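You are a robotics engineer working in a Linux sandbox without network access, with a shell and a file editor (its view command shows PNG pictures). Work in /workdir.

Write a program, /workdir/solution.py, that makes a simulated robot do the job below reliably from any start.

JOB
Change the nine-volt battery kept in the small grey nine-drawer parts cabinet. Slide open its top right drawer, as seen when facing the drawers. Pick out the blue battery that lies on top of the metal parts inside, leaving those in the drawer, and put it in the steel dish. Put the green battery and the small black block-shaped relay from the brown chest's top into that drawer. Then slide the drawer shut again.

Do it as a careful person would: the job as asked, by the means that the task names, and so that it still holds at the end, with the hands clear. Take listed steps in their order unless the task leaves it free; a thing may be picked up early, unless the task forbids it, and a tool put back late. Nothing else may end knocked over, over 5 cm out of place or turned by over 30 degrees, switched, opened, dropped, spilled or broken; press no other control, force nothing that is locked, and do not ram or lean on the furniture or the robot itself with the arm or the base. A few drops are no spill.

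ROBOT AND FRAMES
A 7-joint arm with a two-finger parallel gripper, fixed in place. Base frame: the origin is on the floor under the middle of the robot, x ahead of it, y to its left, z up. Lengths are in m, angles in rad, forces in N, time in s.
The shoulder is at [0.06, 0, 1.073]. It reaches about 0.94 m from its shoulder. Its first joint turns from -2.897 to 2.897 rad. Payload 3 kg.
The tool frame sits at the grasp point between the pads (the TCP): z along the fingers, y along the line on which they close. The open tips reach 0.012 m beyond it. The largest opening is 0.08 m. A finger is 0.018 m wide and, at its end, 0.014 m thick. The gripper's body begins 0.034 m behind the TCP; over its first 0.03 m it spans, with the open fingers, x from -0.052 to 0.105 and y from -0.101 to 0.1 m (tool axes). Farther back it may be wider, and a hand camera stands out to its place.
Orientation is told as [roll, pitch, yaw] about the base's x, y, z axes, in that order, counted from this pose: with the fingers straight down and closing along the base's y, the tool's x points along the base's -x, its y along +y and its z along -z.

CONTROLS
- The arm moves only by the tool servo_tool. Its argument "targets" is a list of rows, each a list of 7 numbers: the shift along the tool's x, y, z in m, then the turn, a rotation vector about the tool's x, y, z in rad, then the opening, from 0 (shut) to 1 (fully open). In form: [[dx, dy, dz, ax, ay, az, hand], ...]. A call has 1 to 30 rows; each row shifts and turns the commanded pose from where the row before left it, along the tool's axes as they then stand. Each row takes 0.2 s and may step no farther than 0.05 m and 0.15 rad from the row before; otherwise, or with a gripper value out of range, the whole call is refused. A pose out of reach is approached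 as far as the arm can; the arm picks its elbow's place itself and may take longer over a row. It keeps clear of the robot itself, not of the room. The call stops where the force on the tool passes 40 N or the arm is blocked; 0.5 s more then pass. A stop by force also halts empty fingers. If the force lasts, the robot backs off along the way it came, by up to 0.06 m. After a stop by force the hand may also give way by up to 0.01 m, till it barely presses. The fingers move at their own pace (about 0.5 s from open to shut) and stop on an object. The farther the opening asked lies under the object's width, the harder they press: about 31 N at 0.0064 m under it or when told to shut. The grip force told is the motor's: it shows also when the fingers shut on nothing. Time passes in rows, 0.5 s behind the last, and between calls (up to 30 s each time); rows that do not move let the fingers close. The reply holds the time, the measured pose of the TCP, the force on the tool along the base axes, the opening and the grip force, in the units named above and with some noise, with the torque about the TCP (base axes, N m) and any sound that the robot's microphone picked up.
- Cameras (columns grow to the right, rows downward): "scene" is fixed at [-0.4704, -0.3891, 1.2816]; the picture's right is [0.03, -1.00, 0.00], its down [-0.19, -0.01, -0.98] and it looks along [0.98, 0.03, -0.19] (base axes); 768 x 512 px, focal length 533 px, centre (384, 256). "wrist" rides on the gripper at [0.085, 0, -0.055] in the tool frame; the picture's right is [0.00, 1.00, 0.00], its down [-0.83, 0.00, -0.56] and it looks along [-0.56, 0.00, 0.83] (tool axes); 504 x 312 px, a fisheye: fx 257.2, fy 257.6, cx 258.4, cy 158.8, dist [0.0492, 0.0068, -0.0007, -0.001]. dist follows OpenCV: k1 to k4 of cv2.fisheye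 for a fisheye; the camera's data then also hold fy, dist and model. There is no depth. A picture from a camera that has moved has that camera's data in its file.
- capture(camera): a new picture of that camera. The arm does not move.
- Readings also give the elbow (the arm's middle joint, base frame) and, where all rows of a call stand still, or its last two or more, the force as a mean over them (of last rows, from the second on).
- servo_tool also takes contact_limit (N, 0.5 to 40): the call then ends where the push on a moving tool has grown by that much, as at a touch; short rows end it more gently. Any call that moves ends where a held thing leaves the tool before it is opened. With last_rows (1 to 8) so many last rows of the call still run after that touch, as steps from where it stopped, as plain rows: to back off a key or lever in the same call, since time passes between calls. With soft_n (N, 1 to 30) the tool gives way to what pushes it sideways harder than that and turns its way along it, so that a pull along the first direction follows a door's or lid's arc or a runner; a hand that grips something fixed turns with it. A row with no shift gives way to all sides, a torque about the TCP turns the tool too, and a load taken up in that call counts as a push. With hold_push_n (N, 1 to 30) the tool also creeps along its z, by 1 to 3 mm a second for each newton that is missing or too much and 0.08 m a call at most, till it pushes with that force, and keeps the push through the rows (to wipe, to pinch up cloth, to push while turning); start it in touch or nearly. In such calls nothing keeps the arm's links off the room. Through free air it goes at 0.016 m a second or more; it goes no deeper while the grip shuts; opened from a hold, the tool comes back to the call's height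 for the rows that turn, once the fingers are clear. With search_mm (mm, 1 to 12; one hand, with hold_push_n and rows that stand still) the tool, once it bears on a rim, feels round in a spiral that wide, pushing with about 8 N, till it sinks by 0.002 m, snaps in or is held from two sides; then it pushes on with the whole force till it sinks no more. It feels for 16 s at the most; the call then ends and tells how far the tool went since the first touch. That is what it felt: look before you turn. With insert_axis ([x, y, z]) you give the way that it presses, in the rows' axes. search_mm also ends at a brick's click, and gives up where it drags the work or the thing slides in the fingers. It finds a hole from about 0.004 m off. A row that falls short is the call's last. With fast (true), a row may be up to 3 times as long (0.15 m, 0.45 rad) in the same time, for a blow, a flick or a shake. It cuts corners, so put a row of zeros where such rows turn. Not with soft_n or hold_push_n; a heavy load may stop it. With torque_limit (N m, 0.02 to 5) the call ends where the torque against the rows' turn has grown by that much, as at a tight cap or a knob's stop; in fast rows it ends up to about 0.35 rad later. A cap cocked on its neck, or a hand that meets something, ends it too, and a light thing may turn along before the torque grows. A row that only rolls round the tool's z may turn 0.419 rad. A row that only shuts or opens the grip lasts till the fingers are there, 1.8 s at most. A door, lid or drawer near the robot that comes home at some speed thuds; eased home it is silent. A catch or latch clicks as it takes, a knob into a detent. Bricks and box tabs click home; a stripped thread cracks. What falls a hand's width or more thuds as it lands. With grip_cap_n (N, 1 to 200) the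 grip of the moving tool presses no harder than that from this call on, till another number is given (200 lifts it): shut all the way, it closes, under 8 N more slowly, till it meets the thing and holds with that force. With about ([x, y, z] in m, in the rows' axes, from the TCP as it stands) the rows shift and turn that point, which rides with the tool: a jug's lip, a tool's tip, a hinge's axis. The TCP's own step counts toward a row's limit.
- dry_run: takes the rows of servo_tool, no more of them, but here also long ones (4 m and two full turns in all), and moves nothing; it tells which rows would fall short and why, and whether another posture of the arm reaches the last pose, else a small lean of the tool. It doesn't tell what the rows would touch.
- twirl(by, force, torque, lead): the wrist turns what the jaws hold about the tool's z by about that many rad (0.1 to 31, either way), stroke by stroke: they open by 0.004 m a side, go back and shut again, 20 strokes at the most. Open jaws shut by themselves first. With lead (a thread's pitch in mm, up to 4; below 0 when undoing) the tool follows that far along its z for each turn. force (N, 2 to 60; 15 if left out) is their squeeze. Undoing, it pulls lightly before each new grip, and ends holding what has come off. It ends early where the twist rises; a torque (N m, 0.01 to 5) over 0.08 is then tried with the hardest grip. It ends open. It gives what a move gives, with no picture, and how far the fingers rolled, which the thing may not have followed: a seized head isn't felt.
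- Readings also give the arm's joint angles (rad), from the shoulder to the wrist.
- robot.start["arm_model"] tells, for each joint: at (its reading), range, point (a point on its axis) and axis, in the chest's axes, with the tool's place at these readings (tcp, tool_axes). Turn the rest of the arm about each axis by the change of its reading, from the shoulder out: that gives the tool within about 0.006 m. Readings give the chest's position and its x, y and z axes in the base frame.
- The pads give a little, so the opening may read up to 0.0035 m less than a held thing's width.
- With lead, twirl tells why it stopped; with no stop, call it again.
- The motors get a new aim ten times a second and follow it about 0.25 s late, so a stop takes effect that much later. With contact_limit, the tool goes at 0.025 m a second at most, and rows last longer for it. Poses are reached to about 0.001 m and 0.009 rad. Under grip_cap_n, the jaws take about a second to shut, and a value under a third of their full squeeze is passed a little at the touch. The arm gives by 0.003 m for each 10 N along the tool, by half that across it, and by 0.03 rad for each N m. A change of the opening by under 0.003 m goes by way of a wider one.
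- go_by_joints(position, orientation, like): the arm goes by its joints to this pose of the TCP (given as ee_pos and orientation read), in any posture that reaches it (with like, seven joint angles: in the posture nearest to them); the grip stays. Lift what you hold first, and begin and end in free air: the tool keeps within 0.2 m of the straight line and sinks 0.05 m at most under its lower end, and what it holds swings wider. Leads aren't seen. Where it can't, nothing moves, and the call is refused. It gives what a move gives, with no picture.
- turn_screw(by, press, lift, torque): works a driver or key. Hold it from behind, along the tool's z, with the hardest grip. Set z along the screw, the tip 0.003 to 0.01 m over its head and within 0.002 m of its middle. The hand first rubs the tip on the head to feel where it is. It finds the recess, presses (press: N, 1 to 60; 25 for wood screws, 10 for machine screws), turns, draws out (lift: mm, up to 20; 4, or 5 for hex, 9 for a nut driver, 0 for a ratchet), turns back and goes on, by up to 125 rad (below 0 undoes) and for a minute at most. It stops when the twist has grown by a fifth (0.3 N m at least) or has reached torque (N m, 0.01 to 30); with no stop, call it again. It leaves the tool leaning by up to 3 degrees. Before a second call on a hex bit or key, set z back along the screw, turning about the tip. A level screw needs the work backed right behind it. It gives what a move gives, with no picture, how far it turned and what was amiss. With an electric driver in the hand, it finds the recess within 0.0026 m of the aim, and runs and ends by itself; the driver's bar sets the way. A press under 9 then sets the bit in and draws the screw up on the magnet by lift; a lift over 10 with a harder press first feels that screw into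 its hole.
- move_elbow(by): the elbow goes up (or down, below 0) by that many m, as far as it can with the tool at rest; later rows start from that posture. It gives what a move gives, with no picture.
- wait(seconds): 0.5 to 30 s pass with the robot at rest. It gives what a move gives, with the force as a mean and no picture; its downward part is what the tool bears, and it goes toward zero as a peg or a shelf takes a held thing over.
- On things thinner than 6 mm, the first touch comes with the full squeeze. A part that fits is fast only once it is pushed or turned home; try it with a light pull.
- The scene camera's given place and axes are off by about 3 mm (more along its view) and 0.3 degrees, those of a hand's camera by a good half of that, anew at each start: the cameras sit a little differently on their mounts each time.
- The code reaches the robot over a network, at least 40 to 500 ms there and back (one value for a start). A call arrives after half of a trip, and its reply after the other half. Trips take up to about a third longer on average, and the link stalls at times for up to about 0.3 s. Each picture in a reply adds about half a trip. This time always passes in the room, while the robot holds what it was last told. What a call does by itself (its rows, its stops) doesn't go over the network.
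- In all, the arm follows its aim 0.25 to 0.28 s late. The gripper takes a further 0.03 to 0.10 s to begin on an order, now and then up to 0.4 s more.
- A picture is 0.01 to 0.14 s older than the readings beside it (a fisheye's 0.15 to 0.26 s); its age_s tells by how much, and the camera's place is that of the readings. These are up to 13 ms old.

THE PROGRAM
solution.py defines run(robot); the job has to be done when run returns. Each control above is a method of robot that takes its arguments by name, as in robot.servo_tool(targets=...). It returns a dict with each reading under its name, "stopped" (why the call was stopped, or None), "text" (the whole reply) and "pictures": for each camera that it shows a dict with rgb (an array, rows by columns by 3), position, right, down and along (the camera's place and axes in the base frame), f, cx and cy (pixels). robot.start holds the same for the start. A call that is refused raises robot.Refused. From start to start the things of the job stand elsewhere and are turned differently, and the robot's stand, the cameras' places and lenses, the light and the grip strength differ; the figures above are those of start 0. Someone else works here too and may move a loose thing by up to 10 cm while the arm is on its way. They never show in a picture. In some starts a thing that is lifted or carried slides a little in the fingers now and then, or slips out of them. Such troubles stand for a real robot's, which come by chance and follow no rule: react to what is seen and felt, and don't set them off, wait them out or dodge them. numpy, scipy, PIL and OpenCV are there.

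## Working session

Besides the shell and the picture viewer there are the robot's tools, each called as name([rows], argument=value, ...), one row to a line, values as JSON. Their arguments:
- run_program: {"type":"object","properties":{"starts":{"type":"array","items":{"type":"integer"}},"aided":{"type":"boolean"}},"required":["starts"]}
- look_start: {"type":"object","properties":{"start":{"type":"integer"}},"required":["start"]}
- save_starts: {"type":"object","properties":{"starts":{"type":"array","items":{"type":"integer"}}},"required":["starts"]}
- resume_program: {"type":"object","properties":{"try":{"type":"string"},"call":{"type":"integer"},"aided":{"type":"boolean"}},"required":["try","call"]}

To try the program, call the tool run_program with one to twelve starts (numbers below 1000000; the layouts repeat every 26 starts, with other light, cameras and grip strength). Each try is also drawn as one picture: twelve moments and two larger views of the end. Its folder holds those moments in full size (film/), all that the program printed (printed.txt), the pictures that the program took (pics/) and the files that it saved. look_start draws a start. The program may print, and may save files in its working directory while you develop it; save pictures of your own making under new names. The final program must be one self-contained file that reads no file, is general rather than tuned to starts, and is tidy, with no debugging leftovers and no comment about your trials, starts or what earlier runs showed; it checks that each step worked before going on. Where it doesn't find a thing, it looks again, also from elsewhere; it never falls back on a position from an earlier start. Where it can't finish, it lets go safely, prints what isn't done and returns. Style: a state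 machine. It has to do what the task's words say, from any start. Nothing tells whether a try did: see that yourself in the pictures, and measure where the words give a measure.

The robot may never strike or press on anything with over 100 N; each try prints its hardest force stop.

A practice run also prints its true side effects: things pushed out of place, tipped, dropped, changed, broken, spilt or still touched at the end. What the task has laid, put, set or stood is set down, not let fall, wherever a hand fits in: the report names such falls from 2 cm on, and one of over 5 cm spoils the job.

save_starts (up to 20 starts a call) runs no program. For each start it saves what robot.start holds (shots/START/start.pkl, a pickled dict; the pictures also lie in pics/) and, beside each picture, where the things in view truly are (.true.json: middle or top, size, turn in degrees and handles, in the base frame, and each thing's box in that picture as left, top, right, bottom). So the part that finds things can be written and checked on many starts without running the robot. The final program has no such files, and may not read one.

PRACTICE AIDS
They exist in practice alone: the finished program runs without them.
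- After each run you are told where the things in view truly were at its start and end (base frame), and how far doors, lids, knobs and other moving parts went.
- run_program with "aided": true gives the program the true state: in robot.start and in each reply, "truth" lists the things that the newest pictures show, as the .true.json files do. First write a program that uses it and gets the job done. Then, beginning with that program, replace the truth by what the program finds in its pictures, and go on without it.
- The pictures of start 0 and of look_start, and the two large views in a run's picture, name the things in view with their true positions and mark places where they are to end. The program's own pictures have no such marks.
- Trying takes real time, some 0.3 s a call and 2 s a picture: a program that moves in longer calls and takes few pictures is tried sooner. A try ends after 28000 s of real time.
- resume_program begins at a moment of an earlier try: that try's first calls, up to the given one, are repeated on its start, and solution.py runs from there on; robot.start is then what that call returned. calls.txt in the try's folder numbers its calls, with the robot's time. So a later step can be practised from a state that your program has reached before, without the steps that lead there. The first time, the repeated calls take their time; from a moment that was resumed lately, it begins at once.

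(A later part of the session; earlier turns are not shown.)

```bash
cd /workdir && cat src/32_cabinet.py src/34_sheet.py src/36_eyes.py
```

```text
def front_lines(ys, zs):
    """Pieces of upright and level lines on the cabinet's front: points along each, and its outward cross direction."""
    spread = np.linspace(-0.33, 0.33, 15)
    pieces = []
    for cell in range(3):
        pieces += [(grid([0], [y], 0.0527 + ROW_PITCH * (cell + spread)), (0, np.sign(y + COLUMN_PITCH), 0)) for y in ys]
        pieces += [(grid([0], COLUMN_PITCH * (spread - cell), [z]), np.sign(z - 0.15) * UP) for z in zs]
    return [np.array(part) for part in zip(*pieces)]


BARS = front_lines((-0.3215, -0.1945, -0.065, 0.062), (0.007, 0.103, 0.2005, 0.293))
OUTLINE = front_lines(CABINET[1], [0.0])


def cabinet_guesses(picture, count=8):
    """Frames within the arm's reach in which the cabinet's grid would lie on the picture's edges."""
    view = View(picture)
    shade = cv2.GaussianBlur(np.log(view.rgb.mean(2) + 10), (0, 0), 1.0)
    by_column, by_row = (cv2.GaussianBlur(np.minimum(np.abs(slope), 0.035), (0, 0), 2.5) for slope in np.gradient(shade)[::-1])
    middle = np.array([0, -COLUMN_PITCH, 0])
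    bars, upright = BARS[0], BARS[1][:, 2] == 0
    panes = grid([0], COLUMN_PITCH * np.add.outer(np.arange(-2, 1), (-0.22, 0.22)).ravel(), 0.075 + ROW_PITCH * np.arange(3))
    parts = [(bars[upright, 2::10], by_column - 0.5 * by_row, 0), (bars[~upright, 2::10], by_row - 0.3 * by_column, 0),
             (panes, -1.2 * (by_column + by_row), -0.03)]
    places = grid(np.arange(-0.5, 1.15, 0.015), np.arange(-1.1, 1.1, 0.015), [CHEST_HEIGHT])
    reach = np.hypot(places[:, 0], places[:, 1])
    places = places[(reach > 0.4) & (reach < 1.15) & view.shows(places + 0.15 * UP)]
    scored = []
    for yaw in np.radians(np.arange(0, 360, 5)):
        axes = turn(yaw * UP)
        facing = places[((view.eye - places) @ axes[:, 0] > 0.15) & (places @ axes[:, 0] < -0.3)]
        scores = sum(view.sample(image, facing[:, None] + (points.reshape(-1, 3) - middle) @ axes.T, outside).mean(1)
                     for points, image, outside in parts)
        scored += [(scores[i], Frame(facing[i] - axes @ middle, yaw)) for i in np.argsort(-scores)[:30]]
    guesses = []
    for _, frame in sorted(scored, key=lambda pair: -pair[0]):
        if len(guesses) < count and all(np.linalg.norm(frame.origin - other.origin) > 0.04 for other in guesses):
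            guesses.append(frame)
    return guesses


def dark_line(profiles):
    """How plainly colour profiles, in steps of half a millimetre, show a gap beside a drawer."""
    shade = np.log(profiles.mean(2) + 10)
    return ndimage.gaussian_filter1d(ndimage.black_tophat(shade, (1, 25)), 5) / 0.05


def cabinet_edge(profiles):
    """How plainly colour profiles that lead out of the cabinet leave its hue."""
    grey = profiles[:, :10].mean(1, keepdims=True) + 1
    foreign = np.linalg.norm(np.cross(profiles, grey), axis=2) / (grey ** 2).sum(2)
    return ndimage.gaussian_filter1d(foreign, 3, order=1) / 0.002


def fit_front(views, frame, lines, evidence, reaches):
    """Moves the frame onto the lines that the views show; also gives the share of them that then agree."""
    points, across = lines
    centres = points.mean(1)
    for reach in reaches:
        offsets = np.arange(-reach - 0.008, reach + 0.008, 0.0005)
        seen, weights = [], []
        for view in views:
            strips = frame.to_base(points[:, None] + offsets[:, None, None] * across[:, None, None])
            plainness = evidence(view.colours(strips).mean(2)) * (np.abs(offsets) <= reach)
            seen.append(frame.to_base(centres + offsets[plainness.argmax(1), None] * across))
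            weights.append(plainness.max(1).clip(0, 1) * view.shows(strips).all((1, 2)))
        weights = np.concatenate(weights)

        def moved(change):
            return Frame(frame.origin + [change[0], change[1], 0], frame.yaw + change[2])

        def misses(change):
            trial, rows = moved(change), []
            for view, marks in zip(views, seen):
                eye, marks = trial.from_base(view.eye), trial.from_base(marks)
                on_front = eye + (marks - eye) * eye[0] / (eye[0] - marks[:, :1])
                rows.append(((on_front - centres) * across).sum(1))
            return np.concatenate(rows)

        change = least_squares(lambda change: np.r_[weights * misses(change), change * (0.02, 0.02, 0.004)],
                               np.zeros(3), loss="soft_l1", f_scale=0.001).x
        agreement = np.mean(weights * np.exp(-(misses(change) / 0.007) ** 2))
        frame = moved(change)
    return frame, agreement


def recognise_cabinet(picture, guesses):
    """The frame, near one of the guesses, in which the picture shows the nine drawers; or None."""
    fits = [fit_front([View(picture)], guess, BARS, dark_line, (0.03, 0.018, 0.01)) for guess in guesses]
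    frame, agreement = max(fits, key=lambda fit: fit[1], default=(None, 0))
    return frame if agreement > 0.5 else None


def measure_cabinet(pictures, frame):
    """The frame fitted to the cabinet's outline in near pictures; or None."""
    frame, agreement = fit_front([View(picture) for picture in pictures], frame, OUTLINE, cabinet_edge, (0.02, 0.008, 0.005))
    return frame if agreement > 0.5 else None


def ramp(values, zero, one):
    return ((values - zero) / (one - zero)).clip(0, 1)


def disc(radius):
    return cv2.getStructuringElement(cv2.MORPH_ELLIPSE, (2 * radius + 1,) * 2)


class Sheet:
    """A picture redrawn on a level plane, one millimetre to the cell, with rows along x."""

    CELL = 0.001
    CORNERS = grid((-0.5, 0.5), (-0.5, 0.5), (0, 1))
    EDGES = np.array([(corner, corner | bit) for corner in range(8) for bit in (1, 2, 4) if not corner & bit]).T

    def __init__(self, view, area, height, screens):
        """Screens are the blocks, each with a margin, that may hide the plane."""
        xs, ys = (np.arange(*span, self.CELL) for span in area)
        self.eye, self.corner, self.height = view.eye, np.array([xs[0], ys[0]]), height
        points = grid(xs[1::3], ys[1::3], [height]).reshape(len(xs[1::3]), -1, 3)

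        def spread(coarse):
            return cv2.warpAffine(np.float32(coarse), np.float32([[3, 0, 1], [0, 3, 1]]), (len(ys), len(xs)),
                                  borderMode=cv2.BORDER_REPLICATE)

        distance = np.linalg.norm(points - view.eye, axis=2)
        clear = view.shows(points, 2) & (distance < min(0.55, 5 * (view.eye[2] - height)))
        for screen, margin in screens:
            clear[clear] = ~screen.hides(view.eye, points[clear], margin)
        self.clear = spread(clear) > 0.9
        rgb = cv2.remap(cv2.GaussianBlur(view.rgb, (0, 0), 0.8), spread(view.project(points)), None, cv2.INTER_LINEAR)
        red, self.light, blue = np.moveaxis(np.log(rgb + 4), 2, 0)
        self.red, self.blue = red - self.light, blue - self.light

    def cells(self, points):
        """The row and column at which each point shows."""
        stretch = (self.eye[2] - self.height) / np.maximum(self.eye[2] - points[..., 2:], 0.004)
        return (self.eye[:2] + (points - self.eye)[..., :2] * stretch - self.corner) / self.CELL

    def place(self, cell, rise=0.0):
        """The point, this far above the plane, that shows at the cell."""
        point = np.r_[self.corner + np.array(cell) * self.CELL, self.height]
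        return point + (self.eye - point) * rise / (self.eye[2] - self.height)

    def outline(self, points, grow=0):
        """The cells that a convex body with these points covers."""
        mask = np.zeros(self.clear.shape, np.uint8)
        cv2.fillConvexPoly(mask, cv2.convexHull(self.cells(points.reshape(-1, 3))[:, ::-1].round().astype(np.int32)), 1)
        return (cv2.dilate if grow > 0 else cv2.erode)(mask, disc(abs(grow))) > 0

    def running_sums(self, values):
        values = cv2.GaussianBlur(np.where(self.clear, values, -0.05), (0, 0), 1.2)
        return np.pad(values.cumsum(1) - values / 2, ((1, 1), (0, 0)))

    def cover(self, sums, places, size, foot):
        """For boxes at the places (x, y, yaw), the total of a map over the cells that each covers."""
        corners = (self.CORNERS * size) @ turn(places[:, 2:] * UP).transpose(0, 2, 1)
        cells = self.cells(corners + (places * [1, 1, 0] + foot * UP)[:, None])
        low, high = cells[..., 0].min(1), cells[..., 0].max(1)
        rows = np.linspace(low, high, 65, axis=1)[:, 1::2]
        a, b = (cells[:, None, ends] for ends in self.EDGES)
        share = (rows[..., None] - a[..., 0]) / (b[..., 0] - a[..., 0] + 1e-9)
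        cuts = np.where((share >= 0) & (share <= 1), a[..., 1] + share * (b - a)[..., 1], np.nan)
        left, right = (ndimage.map_coordinates(sums, [rows + 1, end.reduce(cuts, 2)], order=1, mode="nearest")
                       for end in (np.fmin, np.fmax))
        return (right - left).mean(1) * (high - low)


def peaks(values, least, count, apart):
    """The cells of the highest peaks of a map."""
    values, found = values.copy(), []
    while len(found) < count and values.max() > least:
        row, column = map(int, np.unravel_index(values.argmax(), values.shape))
        found.append((row, column))
        cv2.circle(values, (column, row), apart, 0, -1)
    return found


class Surface(Sheet):
    """A sheet on something that bears things, with maps of how surely each cell shows each of them."""

    WOOD_HUE = (0.24, -0.13)

    def __init__(self, view, area, height, screens):
        super().__init__(view, area, height, screens)
        self.in_view = self.clear.sum() > (4000 if height else 12000)
        red, blue, light = (values - (np.median(values[self.clear]) if self.in_view else 0)
                            for values in (self.red, self.blue, self.light))
        if height:
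            self.foreign = ramp(np.hypot(red, blue), 0.06, 0.16) * ramp(red, 0.2, 0.14)
            black = ramp(light, -0.5, -0.9)
        else:
            self.foreign = np.maximum(ramp(0.5 * blue.clip(0) - red, 0.09, 0.2), ramp(light, -0.75, -1.05))
            black = self.foreign * ramp(light, 0.45, 0.15)
            red, blue = red + self.WOOD_HUE[0], blue + self.WOOD_HUE[1]
        self.own = {GREEN: ramp(np.minimum(-red, -2 * blue), 0.1, 0.3), BLUE: ramp(np.minimum(blue, -2 * red), 0.1, 0.3)}
        self.own[RELAY] = black * (1 - self.own[GREEN]) * (1 - self.own[BLUE])
        self.foot = np.full(self.clear.shape, height, float)
        self.hidden = ~self.clear & ~self.outline(grid(*CABINET[:2], [height]), 12)

    def add_dish(self, dish):
        """The dish's outside hides the wood, and its inside is steel."""
        inside = self.outline(dish.points()[:, 1], -3) & self.clear
        self.clear &= inside | ~self.outline(dish.points(), 5)
        if inside.any():
            self.own[RELAY][inside] = ramp(self.light[inside] - np.median(self.light[inside]), -0.7, -1.1)
            self.foreign[inside] = 0.65
            self.foot[inside] = DISH_WALL

    def likeness(self, name):
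        """How surely each cell belongs to the thing, counting a battery's pale print."""
        own = np.float32(self.own[name] * self.clear)
        if name == RELAY:
            return own
        return self.clear * np.maximum(cv2.morphologyEx(own, cv2.MORPH_CLOSE, disc(5)),
                                       0.9 * self.foreign * cv2.dilate(own, np.ones((27, 27))))

    def match(self, block, likeness):
        """The share of the block that is in view, and how like the thing that part is."""
        within = likeness[self.outline(block.points()) & self.clear]
        whole = cv2.contourArea(cv2.convexHull(np.float32(self.cells(block.points()))))
        return within.size / whole, within.sum() / (within.size + 1)

    def stands_alone(self, block):
        """Whether the block can't be a part of something larger."""
        inside, wide = self.outline(block.points()), self.outline(block.points(), 9)
        bulk = cv2.morphologyEx(np.uint8((self.foreign > 0.7) & self.clear), cv2.MORPH_OPEN, disc(8))
        _, labels = cv2.connectedComponents(bulk)
        touched = labels[inside & (bulk > 0)]
        area = (labels == np.bincount(touched).argmax()).sum() if touched.size > 0.3 * inside.sum() else 0
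        steep = np.linalg.norm(self.eye - block.centre) < 2.4 * (self.eye[2] - self.height)
        return steep and area < 1.6 * inside.sum() and self.hidden[wide].mean() < 0.08

    def fit(self, sums, near):
        """The block, near a given one, that covers the most of a map; and how much that is."""
        def score(places):
            strayed = np.linalg.norm(places[:, :2] - near.centre[:2], axis=1) > 0.02
            return self.cover(sums, places, near.size, near.foot) - 1e6 * strayed

        starts = grid((-0.008, 0, 0.008), (-0.008, 0, 0.008), np.arange(0, np.pi, 0.26)) + near.centre * [1, 1, 0]
        (x, y, yaw), total = climb(score, starts[score(starts).argmax()], (0.003, 0.003, 0.12), 4)
        return Block(np.array([x, y, near.centre[2]]), near.size, yaw), total

    def best_rest(self, name, sums, block):
        """The block, or one on another of the thing's faces that fits plainly better."""
        (length, width, height), fits = SIZE[name], []
        for size, trust in (((length, width, height), 1), ((length, height, width), 0.93), ((width, height, length), 0.87)):
            other, total = self.fit(sums, Block.standing([*block.centre[:2], block.foot], size))
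            fits.append((trust * total, other))
        return max(fits[::2] if name == RELAY else fits, key=lambda fit: fit[0])[1]

    def find(self, name, old, plausible):
        """The thing's block, if it shows; and whether it is plainly gone from its old place."""
        likeness = self.likeness(name)
        sums = self.running_sums(2 * likeness - 1)
        old_share, old_match = self.match(old, likeness) if old and abs(old.foot - self.height) < 0.02 else (0, 0)
        guesses = [old] if old_share > 0.25 and old_match > 0.4 else []
        for cell in peaks(cv2.GaussianBlur(likeness, (0, 0), 6), 0.4, 10, 30):
            guesses.append(Block.standing([*self.place(cell, 0.008)[:2], self.foot[cell]], SIZE[name]))
        for guess in filter(plausible, guesses):
            block, _ = self.fit(sums, guess)
            share, match = self.match(block, likeness)
            on_wood = block.foot < DISH_WALL / 2
            if match > 0.55 and share > (0.4 if on_wood else 0.25) and (guess is old or not on_wood or self.stands_alone(block)):
                DEBUG.append((name, block, 1, match, 0))
                if share > 0.85 and np.linalg.norm(block.centre - self.eye) < 0.33:
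                    return self.best_rest(name, sums, block), False
                return old if guess is old and old_match > match - 0.12 else block, False
        return None, old_share > 0.5 and old_match < 0.4


DEBUG = []


def find_rim(sheet):
    """For each cell of a sheet at the rim's height: how surely the dish's rim runs round it, and the share of that in view."""
    slope = np.gradient(cv2.GaussianBlur(sheet.light, (0, 0), 0.8))
    slope = slope[0] + 1j * slope[1]
    grain = slope ** 2 / (np.abs(slope) ** 2 + 0.03 ** 2) * sheet.clear
    rows, columns = np.mgrid[-50:51, -50:51] * sheet.CELL
    ring = np.exp(-((np.hypot(rows, columns) - DISH_RADIUS) / 0.0016) ** 2)
    ring, angle = ring / ring.sum(), 2 * np.arctan2(columns, rows)
    across, along, share = (cv2.filter2D(np.float32(values), -1, kernel, borderType=cv2.BORDER_CONSTANT) for values, kernel in
                            ((grain.real, ring * np.cos(angle)), (grain.imag, ring * np.sin(angle)), (sheet.clear, ring)))
    return (across + along) / np.maximum(share, 0.6), share


class HandScreen:
    """The parts of the hand, and what it holds, that stand in its camera's view."""

    def __init__(self, arm):
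        self.origin, self.axes = arm.pose[:3], tool_axes(arm.pose)
        self.blocks = [Block.spanning((-0.03, 0.024), (-0.11, 0.11), (-0.1, -0.034))]
        for side, (ys, zs) in itertools.product((-1, 1), (((0, 0.015), (-0.01, TIP)), ((0.009, 0.027), (-0.04, -0.01)))):
            self.blocks.append(Block.spanning((-0.01, 0.01), sorted(side * np.add(ys, arm.gap / 2)), zs))
        if arm.load:
            points = np.r_[arm.load.points(), arm.load.points() - SLIDE * self.axes[2]]
            self.blocks.append(Block.spanning(*zip(points.min(0), points.max(0))))

    def hides(self, eye, points, margin):
        eye, points = ((each - self.origin) @ self.axes for each in (eye, points))
        return np.any([block.hides(eye, points, margin) for block in self.blocks], 0)


class Eyes:
    """Keeps the world up to date from the hand's camera."""

    def __init__(self, arm, world):
        self.arm, self.world = arm, world
        self.mounting = np.zeros(3)
        self.occupied = False
        self.seen = set()

    def picture(self):
        """A picture from the hand, with the camera's place put right."""
        arm = self.arm
        picture, axes = arm.picture("wrist"), arm.frame.axes @ tool_axes(arm.pose)
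        if arm.gap > FULL_GAP - 0.005:
            self.mounting = mounting_error(picture, arm.frame.to_base(arm.pose[:3]), axes, arm.gap)
        return {**picture, "position": picture["position"] + axes @ self.mounting}

    def look(self):
        world, view, self.seen = self.world, View(self.picture(), self.arm.frame), set()
        front, side = world.drawer, DRAWER_HALF_WIDTH
        screens = [(HandScreen(self.arm), 0.003), (Block.spanning(*CABINET), 0.003),
                   (Block.spanning((front - DRAWER_WALL, front), (-side, side), (DRAWER_BOTTOM, DRAWER_RIM)), 0.001)]
        if front > 0.06 and view.eye[2] > DRAWER_RIM:
            self.find_things(Surface(view, ((0, front - 0.012), (-0.052, 0.052)), METAL_TOP, screens), SIZE)
        screens += [(world.drawer_block(), 0.006), (world.tab(), 0.003)]
        chest = Surface(view, np.add(CHEST_TOP, (0.006, -0.006)), 0.0, screens)
        self.find_dish(Sheet(view, CHEST_TOP, DISH_HEIGHT, screens), chest)
        if chest.in_view:
            if world.dish:
                chest.add_dish(world.dish)
            self.find_things(chest, [name for name in SIZE if not world.in_drawer(name)])
            self.find_clutter(chest)

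    def plausible(self, name, block):
        """A thing is sought near where it lay; a lost one, round where it was lost."""
        old = self.world.things.get(name)
        centre, reach = (old.centre, 0.15) if old else (self.world.lost_at.get(name, block.centre), 0.32)
        return (np.linalg.norm((block.centre - centre)[:2]) < reach
                and Block.spanning(*CABINET).distance(block.centre) > 0.012)

    def find_things(self, surface, names):
        world, load = self.world, self.arm.load
        for name in names:
            if not surface.in_view or load and load.name == name:
                continue
            block, gone = surface.find(name, world.things.get(name), partial(self.plausible, name))
            if block:
                world.things[name] = block
                self.seen.add(name)
                surface.clear &= ~surface.outline(block.points(), 1)
            elif gone:
                world.lose(name, world.things[name].centre)

    def find_dish(self, sheet, chest):
        """The dish is a round rim; it counts the more where it was before, or where it rings no wood."""
        world = self.world
        roundness, shares = find_rim(sheet)
        best, least = None, 0.65
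        for cell in peaks(roundness, 0.4, 4, 25):
            dish = Dish(sheet.place(cell) * [1, 1, 0])
            inside = chest.outline(dish.points()[:, 1]) & chest.clear
            steel = inside.sum() > 2000 and (chest.foreign - chest.own[GREEN])[inside].mean() > 0.65
            known = world.dish is not None and np.linalg.norm(world.dish.centre - dish.centre) < 0.01
            DEBUG.append((DISH, dish, shares[cell], roundness[cell], steel))
            if roundness[cell] + 0.2 * (steel or known) > least:
                best, least = dish, roundness[cell] + 0.2 * (steel or known)
        if best:
            world.dish = best
            self.seen.add(DISH)
        elif world.dish:
            cell = tuple(sheet.cells(world.dish.centre + DISH_HEIGHT * UP).astype(int))
            if shares[cell] > 0.45 and roundness[cell] < 0.3:
                world.dish = None

    def find_clutter(self, chest):
        """All else that stands on the chest becomes an obstacle."""
        world = self.world
        points = chest.corner + np.moveaxis(np.indices(chest.clear.shape), 0, -1) * chest.CELL
        steep = np.linalg.norm(points - chest.eye[:2], axis=2) < 1.8 * chest.eye[2]
        foreign = chest.foreign > 0.9
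        occupied = np.where(chest.clear & (steep | ~foreign), foreign, self.occupied)
        for known in [*world.things.values(), world.dish]:
            if known and known.centre[2] < DISH_HEIGHT:
                occupied &= ~chest.outline(np.stack([known.points(), known.points() * [1, 1, 0]]), 8)
        self.occupied = occupied
        blobs, _ = cv2.findContours(cv2.morphologyEx(np.uint8(occupied), cv2.MORPH_OPEN, disc(4)),
                                    cv2.RETR_EXTERNAL, cv2.CHAIN_APPROX_SIMPLE)
        world.clutter = [Block(chest.place(centre) + 0.01 * UP, np.r_[np.multiply(size, chest.CELL), 0.02], np.radians(angle))
                         for centre, size, angle in (cv2.minAreaRect(blob[..., ::-1]) for blob in blobs)]
```

```bash
cd /workdir && cat src/40_arm.py src/50_planner.py
```

```text
class Arm:
    """The robot's controls and readings, told in the frame that it is given."""

    def __init__(self, robot):
        self.robot, self.reading = robot, robot.start
        self.kinematics = Kinematics(robot.start)
        self.frame = Frame(CHEST_HEIGHT * UP, np.pi)
        self.opening = FULL_GAP
        self.load = None

    @property
    def pose(self):
        axes = Rotation.from_euler("xyz", self.reading["orientation"]).as_matrix() * [-1, 1, -1]
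        return pose_of(self.frame.from_base(self.reading["ee_pos"]), self.frame.axes.T @ axes)

    @property
    def joints(self):
        return np.array(self.reading["joint angles"])

    @property
    def gap(self):
        return self.reading["finger_gap"]

    def follow(self, poses, step=0.035, **limits):
        """Goes through the poses, pausing at each; False if the move was stopped."""
        rows, here = [], self.pose
        for there in poses:
            path = subdivide([here, there], step, 0.13)
            axes = tool_axes(path)
            for a, b, shift in zip(axes, axes[1:], np.diff(path[:, :3], axis=0)):
                rows.append([*(shift @ a), *turn_vector(a.T @ b)])
            rows.append(np.zeros(6))
            here = there
        return self._send(rows, **limits)

    def shift(self, by, step=0.02, **limits):
        return self.follow([shifted(self.pose, by)], step, **limits)

    def feel(self, goal, force):
        """Creeps to the pose; True if something was touched on the way."""
        return not self.follow([goal], 0.003, contact_limit=force)

    def grip(self, gap):
        self.opening = min(gap, FULL_GAP)
        self._send([np.zeros(6)])

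    def raise_elbow(self):
        self.reading = self.robot.move_elbow(by=0.3)

    def picture(self, camera):
        return self.robot.capture(camera=camera)["pictures"][camera]

    def _send(self, rows, **limits):
        rows = [[*map(float, row), float(self.opening / FULL_GAP)] for row in rows]
        for first in range(0, len(rows), 30):
            self.reading = self.robot.servo_tool(targets=rows[first:first + 30], **limits)
            if self.reading["stopped"]:
                return False
        return True


@dataclass
class Plan:
    """A way to the first of some stations, between which the hand then goes straight."""
    way: list
    stations: np.ndarray
    gap: float
    choice: int
    load: Load = None


def hand_poses(positions, spin, pitch, roll=0.0):
    """Poses that lean toward the hand camera's side by pitch, and toward a finger's by roll."""
    sin, cos = np.sin(spin), np.cos(spin)
    lean = np.c_[roll * cos - pitch * sin, roll * sin + pitch * cos]
    return np.c_[np.broadcast_to(positions, (len(spin), 3)), lean, spin]


def with_hover(poses, height):
    """For each pose, stations that lead down to it along the fingers."""
    back = -tool_axes(poses)[:, :, 2]
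    return np.stack([shifted(poses, back * height * share) for share in (1, 0.6, 0.3, 0)], 1)


class Planner:
    """Chooses poses and ways that the arm can take without touching anything."""

    LEAST_ROOM, AMPLE_ROOM = 0.005, 0.014
    FINGER_ALLOWANCE = 0.003
    PITCHES = np.radians([0, 10, 20, 28, 36, 45, -10, -20, -30, -45])
    LARGEST_SPIN = 2.4

    def __init__(self, arm, world, but=None):
        self.arm, self.world = arm, world
        self.obstacles = world.obstacles(but)
        shoulder = arm.frame.from_base(arm.kinematics.points[0])
        self.solid = self.obstacles + [Block.spanning(*CHEST_TOP, (-CHEST_HEIGHT, 0)), world.metal(),
                                       Block(shoulder - 0.3 * UP, np.array([0.18, 0.18, 0.74]))]

    def room(self, poses, gap, load=None):
        """The hand's clearance at each pose."""
        axes = tool_axes(poses).transpose(0, 2, 1)

        def clearance(balls, obstacles):
            centres = poses[:, None, :3] + balls[:, :3] @ axes
            return np.min([(each.distance(centres) - balls[:, 3]).min(1) for each in obstacles], 0)

        fine = finger_balls(gap)
        if load:
            fine = np.r_[fine, np.insert(load.points(0.004), 3, 0.005, 1)]
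        return np.minimum(clearance(fine, self.obstacles) + self.FINGER_ALLOWANCE, clearance(BODY_BALLS, self.solid))

    def ease(self, paths, run_up=0):
        """For paths of equal length: the least slack of the joints, or -1 where the arm can't go.

        The first poses, as many as run_up, only lead the joints there and may pass through things.
        """
        kinematics, frame = self.arm.kinematics, self.arm.frame
        joints, ease = self.arm.joints, np.full(len(paths), np.inf)
        for number, poses in enumerate(paths.transpose(1, 0, 2)):
            joints, reached = kinematics.solve(frame.to_base(poses[:, :3]), frame.axes @ tool_axes(poses), joints)
            if number < run_up:
                continue
            _, _, points, axes = kinematics.forward(joints)
            wrist, forearm, side = points[:, 5], axes[:, 4], axes[:, 5]
            links = frame.from_base(np.stack(
                [wrist + side * out - forearm * back for out, back in
                 ((0, 0), (0.04, 0), (0.078, 0), (0.07, 0.07), (0.05, 0.14), (0, 0.22), (0, 0.32))], 1))
            room = np.min([each.distance(links).min(1) for each in self.solid], 0) - 0.056
            ease = np.minimum(ease, np.where(reached & (room > self.LEAST_ROOM), kinematics.slack(joints), -1))
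        return ease

    def way(self, stations, gap, load=None):
        """The cheapest free way to the first station from which the arm can do the others."""
        start, goal = self.arm.pose, stations[0]
        ends = self.room(np.array([start, goal]), gap, load)
        least_ease = min(0.08, 0.5 * self.arm.kinematics.slack(self.arm.joints))

        def cost(way):
            path = subdivide([start, *way], 0.04, 0.6)
            risk = self.world.drop_risk(path[1:, :3]) if load else 0
            return (np.sum(np.linalg.norm(np.diff(path, axis=0) * [1, 1, 1, 0.2, 0.2, 0.2], axis=1) * (1 + 5 * risk))
                    + 0.04 * len(way))

        tracked = 0
        for way in sorted(self._ways(start, goal), key=cost):
            path = subdivide([start, *way], 0.012, 0.08)
            apart = [np.linalg.norm(path[:, :3] - end[:3], axis=1) for end in (start, goal)]
            needed = np.minimum(ends[0] + 0.05 * apart[0], ends[1] + 0.05 * apart[1]).clip(max=self.AMPLE_ROOM) - 0.003
            if all((self.room(path[::every], gap, load) >= needed[::every]).all() for every in (6, 1)):
                if self.ease(subdivide([start, *way, *stations[1:]], 0.04, 0.15)[None])[0] > least_ease:
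                    return way
                tracked += 1
                if tracked == 6:
                    break
        return None

    @staticmethod
    def _ways(start, goal):
        """Ways that go straight, over the top, or up or down at some free place."""
        yield [goal]
        top = max(start[2], goal[2])
        for height in (top, top + 0.04, max(top + 0.08, CABINET[2][1] + 0.06)):
            yield [shifted(start, (height - start[2]) * UP), shifted(goal, (height - goal[2]) * UP), goal]
        upright = np.zeros(6)
        columns = [start[:2], goal[:2], (0.23, start[1]), (0.23, goal[1]),
                   *grid((0.11, 0.15, 0.21, 0.27), (0, -0.12, -0.19, -0.26, -0.34))]
        for column, (a, b) in itertools.product(columns, [(start, goal), (start, start), (goal, goal), (upright, upright)]):
            for rise in (0, 0.04):
                heights = np.maximum((start[2], goal[2]), min(start[2], goal[2]) + rise)
                yield [np.r_[column, heights[0], a[3:]], np.r_[column, heights[1], b[3:]], goal]

    def ranked(self, stations, costs, gaps, load=None):
        """The numbers of the options that leave the hand room, the best ones first."""
        gaps = np.broadcast_to(gaps, costs.shape)
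        order = np.argsort(costs, kind="stable")
        totals = np.full(len(costs), np.inf)
        for first in range(0, len(order), 100):
            batch = order[first:first + 100]
            for gap in np.unique(gaps[batch]):
                free = batch[gaps[batch] == gap]
                room = np.full(len(free), self.AMPLE_ROOM)
                for number in reversed(range(stations.shape[1])):
                    if len(free):
                        room = np.minimum(room, self.room(stations[free, number], gap, load))
                        free, room = free[room >= self.LEAST_ROOM], room[room >= self.LEAST_ROOM]
                totals[free] = costs[free] + 2 * ((self.AMPLE_ROOM - room) / (self.AMPLE_ROOM - self.LEAST_ROOM)) ** 2
            bound = costs[order[first + 100]] if first + 100 < len(order) else np.inf
            while totals.min() < bound:
                best = int(np.argmin(totals))
                totals[best] = np.inf
                yield best

    def choose(self, stations, costs, gaps, load=None, pushing=False):
        """The plan for the best option that the arm can get to, or None."""
        ranked = self.ranked(stations[:, :1] if pushing else stations, costs, gaps, load)
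        for _ in range(20):
            batch = np.array(list(itertools.islice(ranked, 24)))
            if not len(batch):
                break
            run_up = np.linspace(self.arm.pose, stations[batch, 0], 7, axis=1)[:, 1:-1]
            ease = self.ease(np.concatenate([run_up, stations[batch]], 1), run_up.shape[1])
            for choice in np.r_[batch[ease > 0.25], batch[(ease > 0.08) & (ease <= 0.25)]][:4]:
                gap = float(np.broadcast_to(gaps, costs.shape)[choice])
                way = self.way(stations[choice], gap, load)
                if way:
                    return Plan(way, stations[choice], gap, choice)
        return None

    def lookout(self, position, pitch=0.0):
        """A plan that brings the hand's camera to about this place."""
        options = grid((0, -0.04, 0.03, -0.08), (0, -0.05, 0.05, 0.12), (0, 0.05, 0.12, 0.2))
        poses = hand_poses(position + options, np.zeros(len(options)), pitch)
        load = self.arm.load
        return self.choose(poses[:, None], 20 * np.linalg.norm(options, axis=1), load.width if load else FULL_GAP, load)

    def tab_pinch(self):
        """Level poses, from one side or the other, that pinch the tab and pull it out."""
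        swing, hand = grid(np.radians(np.arange(-50, 71, 5)), (-1, 1)).T
        reach = TIP * np.cos(swing) + FINGER_HALF_WIDTH * np.abs(np.sin(swing))
        poses = hand_poses(np.c_[reach + 0.004, 0.024 * swing, np.full(len(swing), TAB_HEIGHT)], swing, np.pi / 2)
        poses[:, 5] += hand * np.pi / 2
        outs = (self.world.drawer + 0.025, *np.linspace(self.world.drawer, DRAWER_TRAVEL + 0.018, 5))
        stations = np.stack([shifted(poses, (out, 0, 0)) for out in outs], 1)
        shoulder = self.arm.frame.from_base(self.arm.kinematics.points[0])
        across = np.abs(swing - np.arctan2(shoulder[1], shoulder[0]))
        return self.choose(stations, np.abs(swing) + 3 * (0.9 - across).clip(0) + 0.3 * np.abs(poses[:, 5]), 0.022)

    def drawer_push(self):
        """Slanted poses that push the drawer's front home, above the tab, with shut fingers."""
        pitch, spin = grid(np.radians(np.arange(15, 60, 5)), (0, -0.2, 0.2)).T
        reach = TIP * np.sin(pitch) + FINGER_HALF_WIDTH * np.cos(pitch)
        poses = hand_poses(np.c_[reach, np.zeros(len(spin)), np.full(len(spin), TAB_HEIGHT + 0.026)], spin, pitch)
        stations = np.stack([shifted(poses, (out, 0, 0)) for out in np.linspace(self.world.drawer + 0.02, 0, 4)], 1)
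        return self.choose(stations, np.abs(pitch - 0.6) + 10 * np.abs(spin), 0.0, pushing=True)

    def _grasps(self, name, wanted_pitch, rough):
        """Stations, costs, openings and loads of the ways to take the thing."""
        thing = self.world.things[name]
        skews = np.radians([0, -10, 10] + ([-22, 22, -34, 34, -45, 45] if rough else []))
        quarter, skew, pitch, roll, along, rise = grid(
            range(4), skews, self.PITCHES, (0, -0.14, 0.14), (0, -1, 1), (0, 0.004)).T
        spin = (thing.yaw + quarter * np.pi / 2 + skew + np.pi) % (2 * np.pi) - np.pi
        sizes = np.where(quarter[:, None] % 2, thing.size[[1, 0, 2]], thing.size)
        length, width, height = sizes.T
        along *= 0.2 * length
        span = width / np.cos(skew) + 2 * FINGER_HALF_WIDTH * np.abs(np.tan(skew))
        dip = TIP * np.cos(pitch) + FINGER_HALF_WIDTH * np.abs(np.sin(pitch)) + (span / 2 + 0.02) * np.abs(roll)
        lift = np.maximum(dip + 0.002, height - 0.012) + rise - height / 2
        poses = hand_poses(thing.centre + np.c_[along * np.cos(spin - skew), along * np.sin(spin - skew), lift],
                           spin, pitch, roll)
        centres = np.einsum("ni,nij->nj", thing.centre - poses[:, :3], tool_axes(poses)) * [1, 0, 1]
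        upended = thing.size[2] > HEADROOM
        costs = (3 * np.abs(np.abs(pitch) - np.pi / 4 if upended else pitch - wanted_pitch) + 6 * np.abs(skew)
                 + 6 * np.abs(roll) + 80 * np.abs(along) + 200 * rise + 0.6 * (width > length))
        usable = np.flatnonzero((np.abs(spin) < self.LARGEST_SPIN) & (span < FULL_GAP - 0.01))
        index, (spare, extra) = np.tile(usable, 3), np.repeat([(0.02, 0.013, 0.008), (0, 0.3, 1)], len(usable), 1)
        gaps = np.minimum(span[index] + spare, FULL_GAP).round(3)
        return (with_hover(poses[index], 0.06), costs[index] + extra, gaps,
                lambda choice: Load(name, centres[index[choice]], sizes[index[choice]], pitch[index[choice]]))

    def grasp(self, name, wanted_pitch=0.0, rough=False):
        """A plan to take the thing; a rough grasp is good only for moving it aside."""
        stations, costs, gaps, load = self._grasps(name, wanted_pitch, rough)
        plan = self.choose(stations, costs, gaps)
        return plan and replace(plan, load=load(plan.choice))

    def _settings(self, load, spots, spot_costs, slants, hover):
        """Stations and costs of the ways to put the load's lowest point down at the spots."""
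        quarters = [q for q in (0, -1, 1) if load.size[0 if q else 2] < HEADROOM]
        spot, spin, quarter, slant, roll = grid(
            range(len(spots)), np.radians(np.arange(-120, 121, 15)), quarters, slants, (0, -0.14, 0.14)).T
        pitch = load.pitch + quarter * np.pi / 2 + slant
        usable = np.abs(pitch) < 1.1
        spot, spin, pitch, slant, roll = spot[usable].astype(int), spin[usable], pitch[usable], slant[usable], roll[usable]
        poses = hand_poses(spots[spot], spin, pitch, roll)
        axes = tool_axes(poses)
        poses[:, :2] -= (axes @ load.centre)[:, :2]
        poses[:, 2] -= (axes[:, 2] @ load.points().T).min(1)
        costs = spot_costs[spot] + 0.4 * np.abs(spin) + 4 * np.abs(slant) + 6 * np.abs(roll) + np.abs(pitch)
        return with_hover(poses, hover), costs

    def _dish_settings(self, load, slants):
        offsets = grid((0, -0.007, 0.007), (0, -0.007, 0.007), (0, 0.004, 0.008, 0.012))
        spots = self.world.dish.centre + offsets + DISH_WALL * UP
        return self._settings(load, spots, 80 * np.linalg.norm(offsets[:, :2], axis=1) + 200 * offsets[:, 2], slants, 0.06)

    def dish_pitch(self, name):
        """The pitch at which to take the thing so that it can be laid flat into the dish."""
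        for pitch in self.PITCHES:
            load = Load(name, 0.006 * UP, np.array(SIZE[name]), pitch)
            if next(self.ranked(*self._dish_settings(load, (0,)), load.width + RELEASE, load), None) is not None:
                return pitch
        return 0.0

    def into_dish(self, load):
        return self.choose(*self._dish_settings(load, (0, -0.17, 0.17, -0.35, 0.35, 0.5)), load.width + RELEASE, load)

    def into_drawer(self, load):
        """The battery goes toward the back of the metal's top, the relay toward its front."""
        spots = grid(self.world.drawer - np.arange(0.038, 0.095, 0.008), np.arange(-0.024, 0.025, 0.008), (METAL_TOP,))
        liked = (self.world.drawer - 0.038, 0.008) if load.name == RELAY else (self.world.drawer - 0.086, -0.008)
        costs = 30 * np.linalg.norm(spots[:, :2] - liked, axis=1)
        return self.choose(*self._settings(load, spots, costs, (0, -0.25, 0.25), 0.06), load.width + RELEASE, load)

    def aside(self, load):
        """To a free part of the chest's top that the open drawer doesn't cover."""
        spots = grid(np.arange(0.14, 0.23, 0.02), np.arange(-0.44, 0.01, 0.04), (0,))
        spots = spots[replace(self.world, drawer=DRAWER_TRAVEL).drawer_block().distance(spots + METAL_TOP * UP) > 0.075]
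        crowding = (0.07 - np.min([each.distance(spots) for each in self.obstacles], 0)).clip(0)
        costs = 5 * np.linalg.norm(spots - self.arm.pose[:3], axis=1) + 100 * crowding
        return self.choose(*self._settings(load, spots, costs, (0, -0.3, 0.3, -0.6, 0.6), 0.06), load.width + 0.015, load)
```

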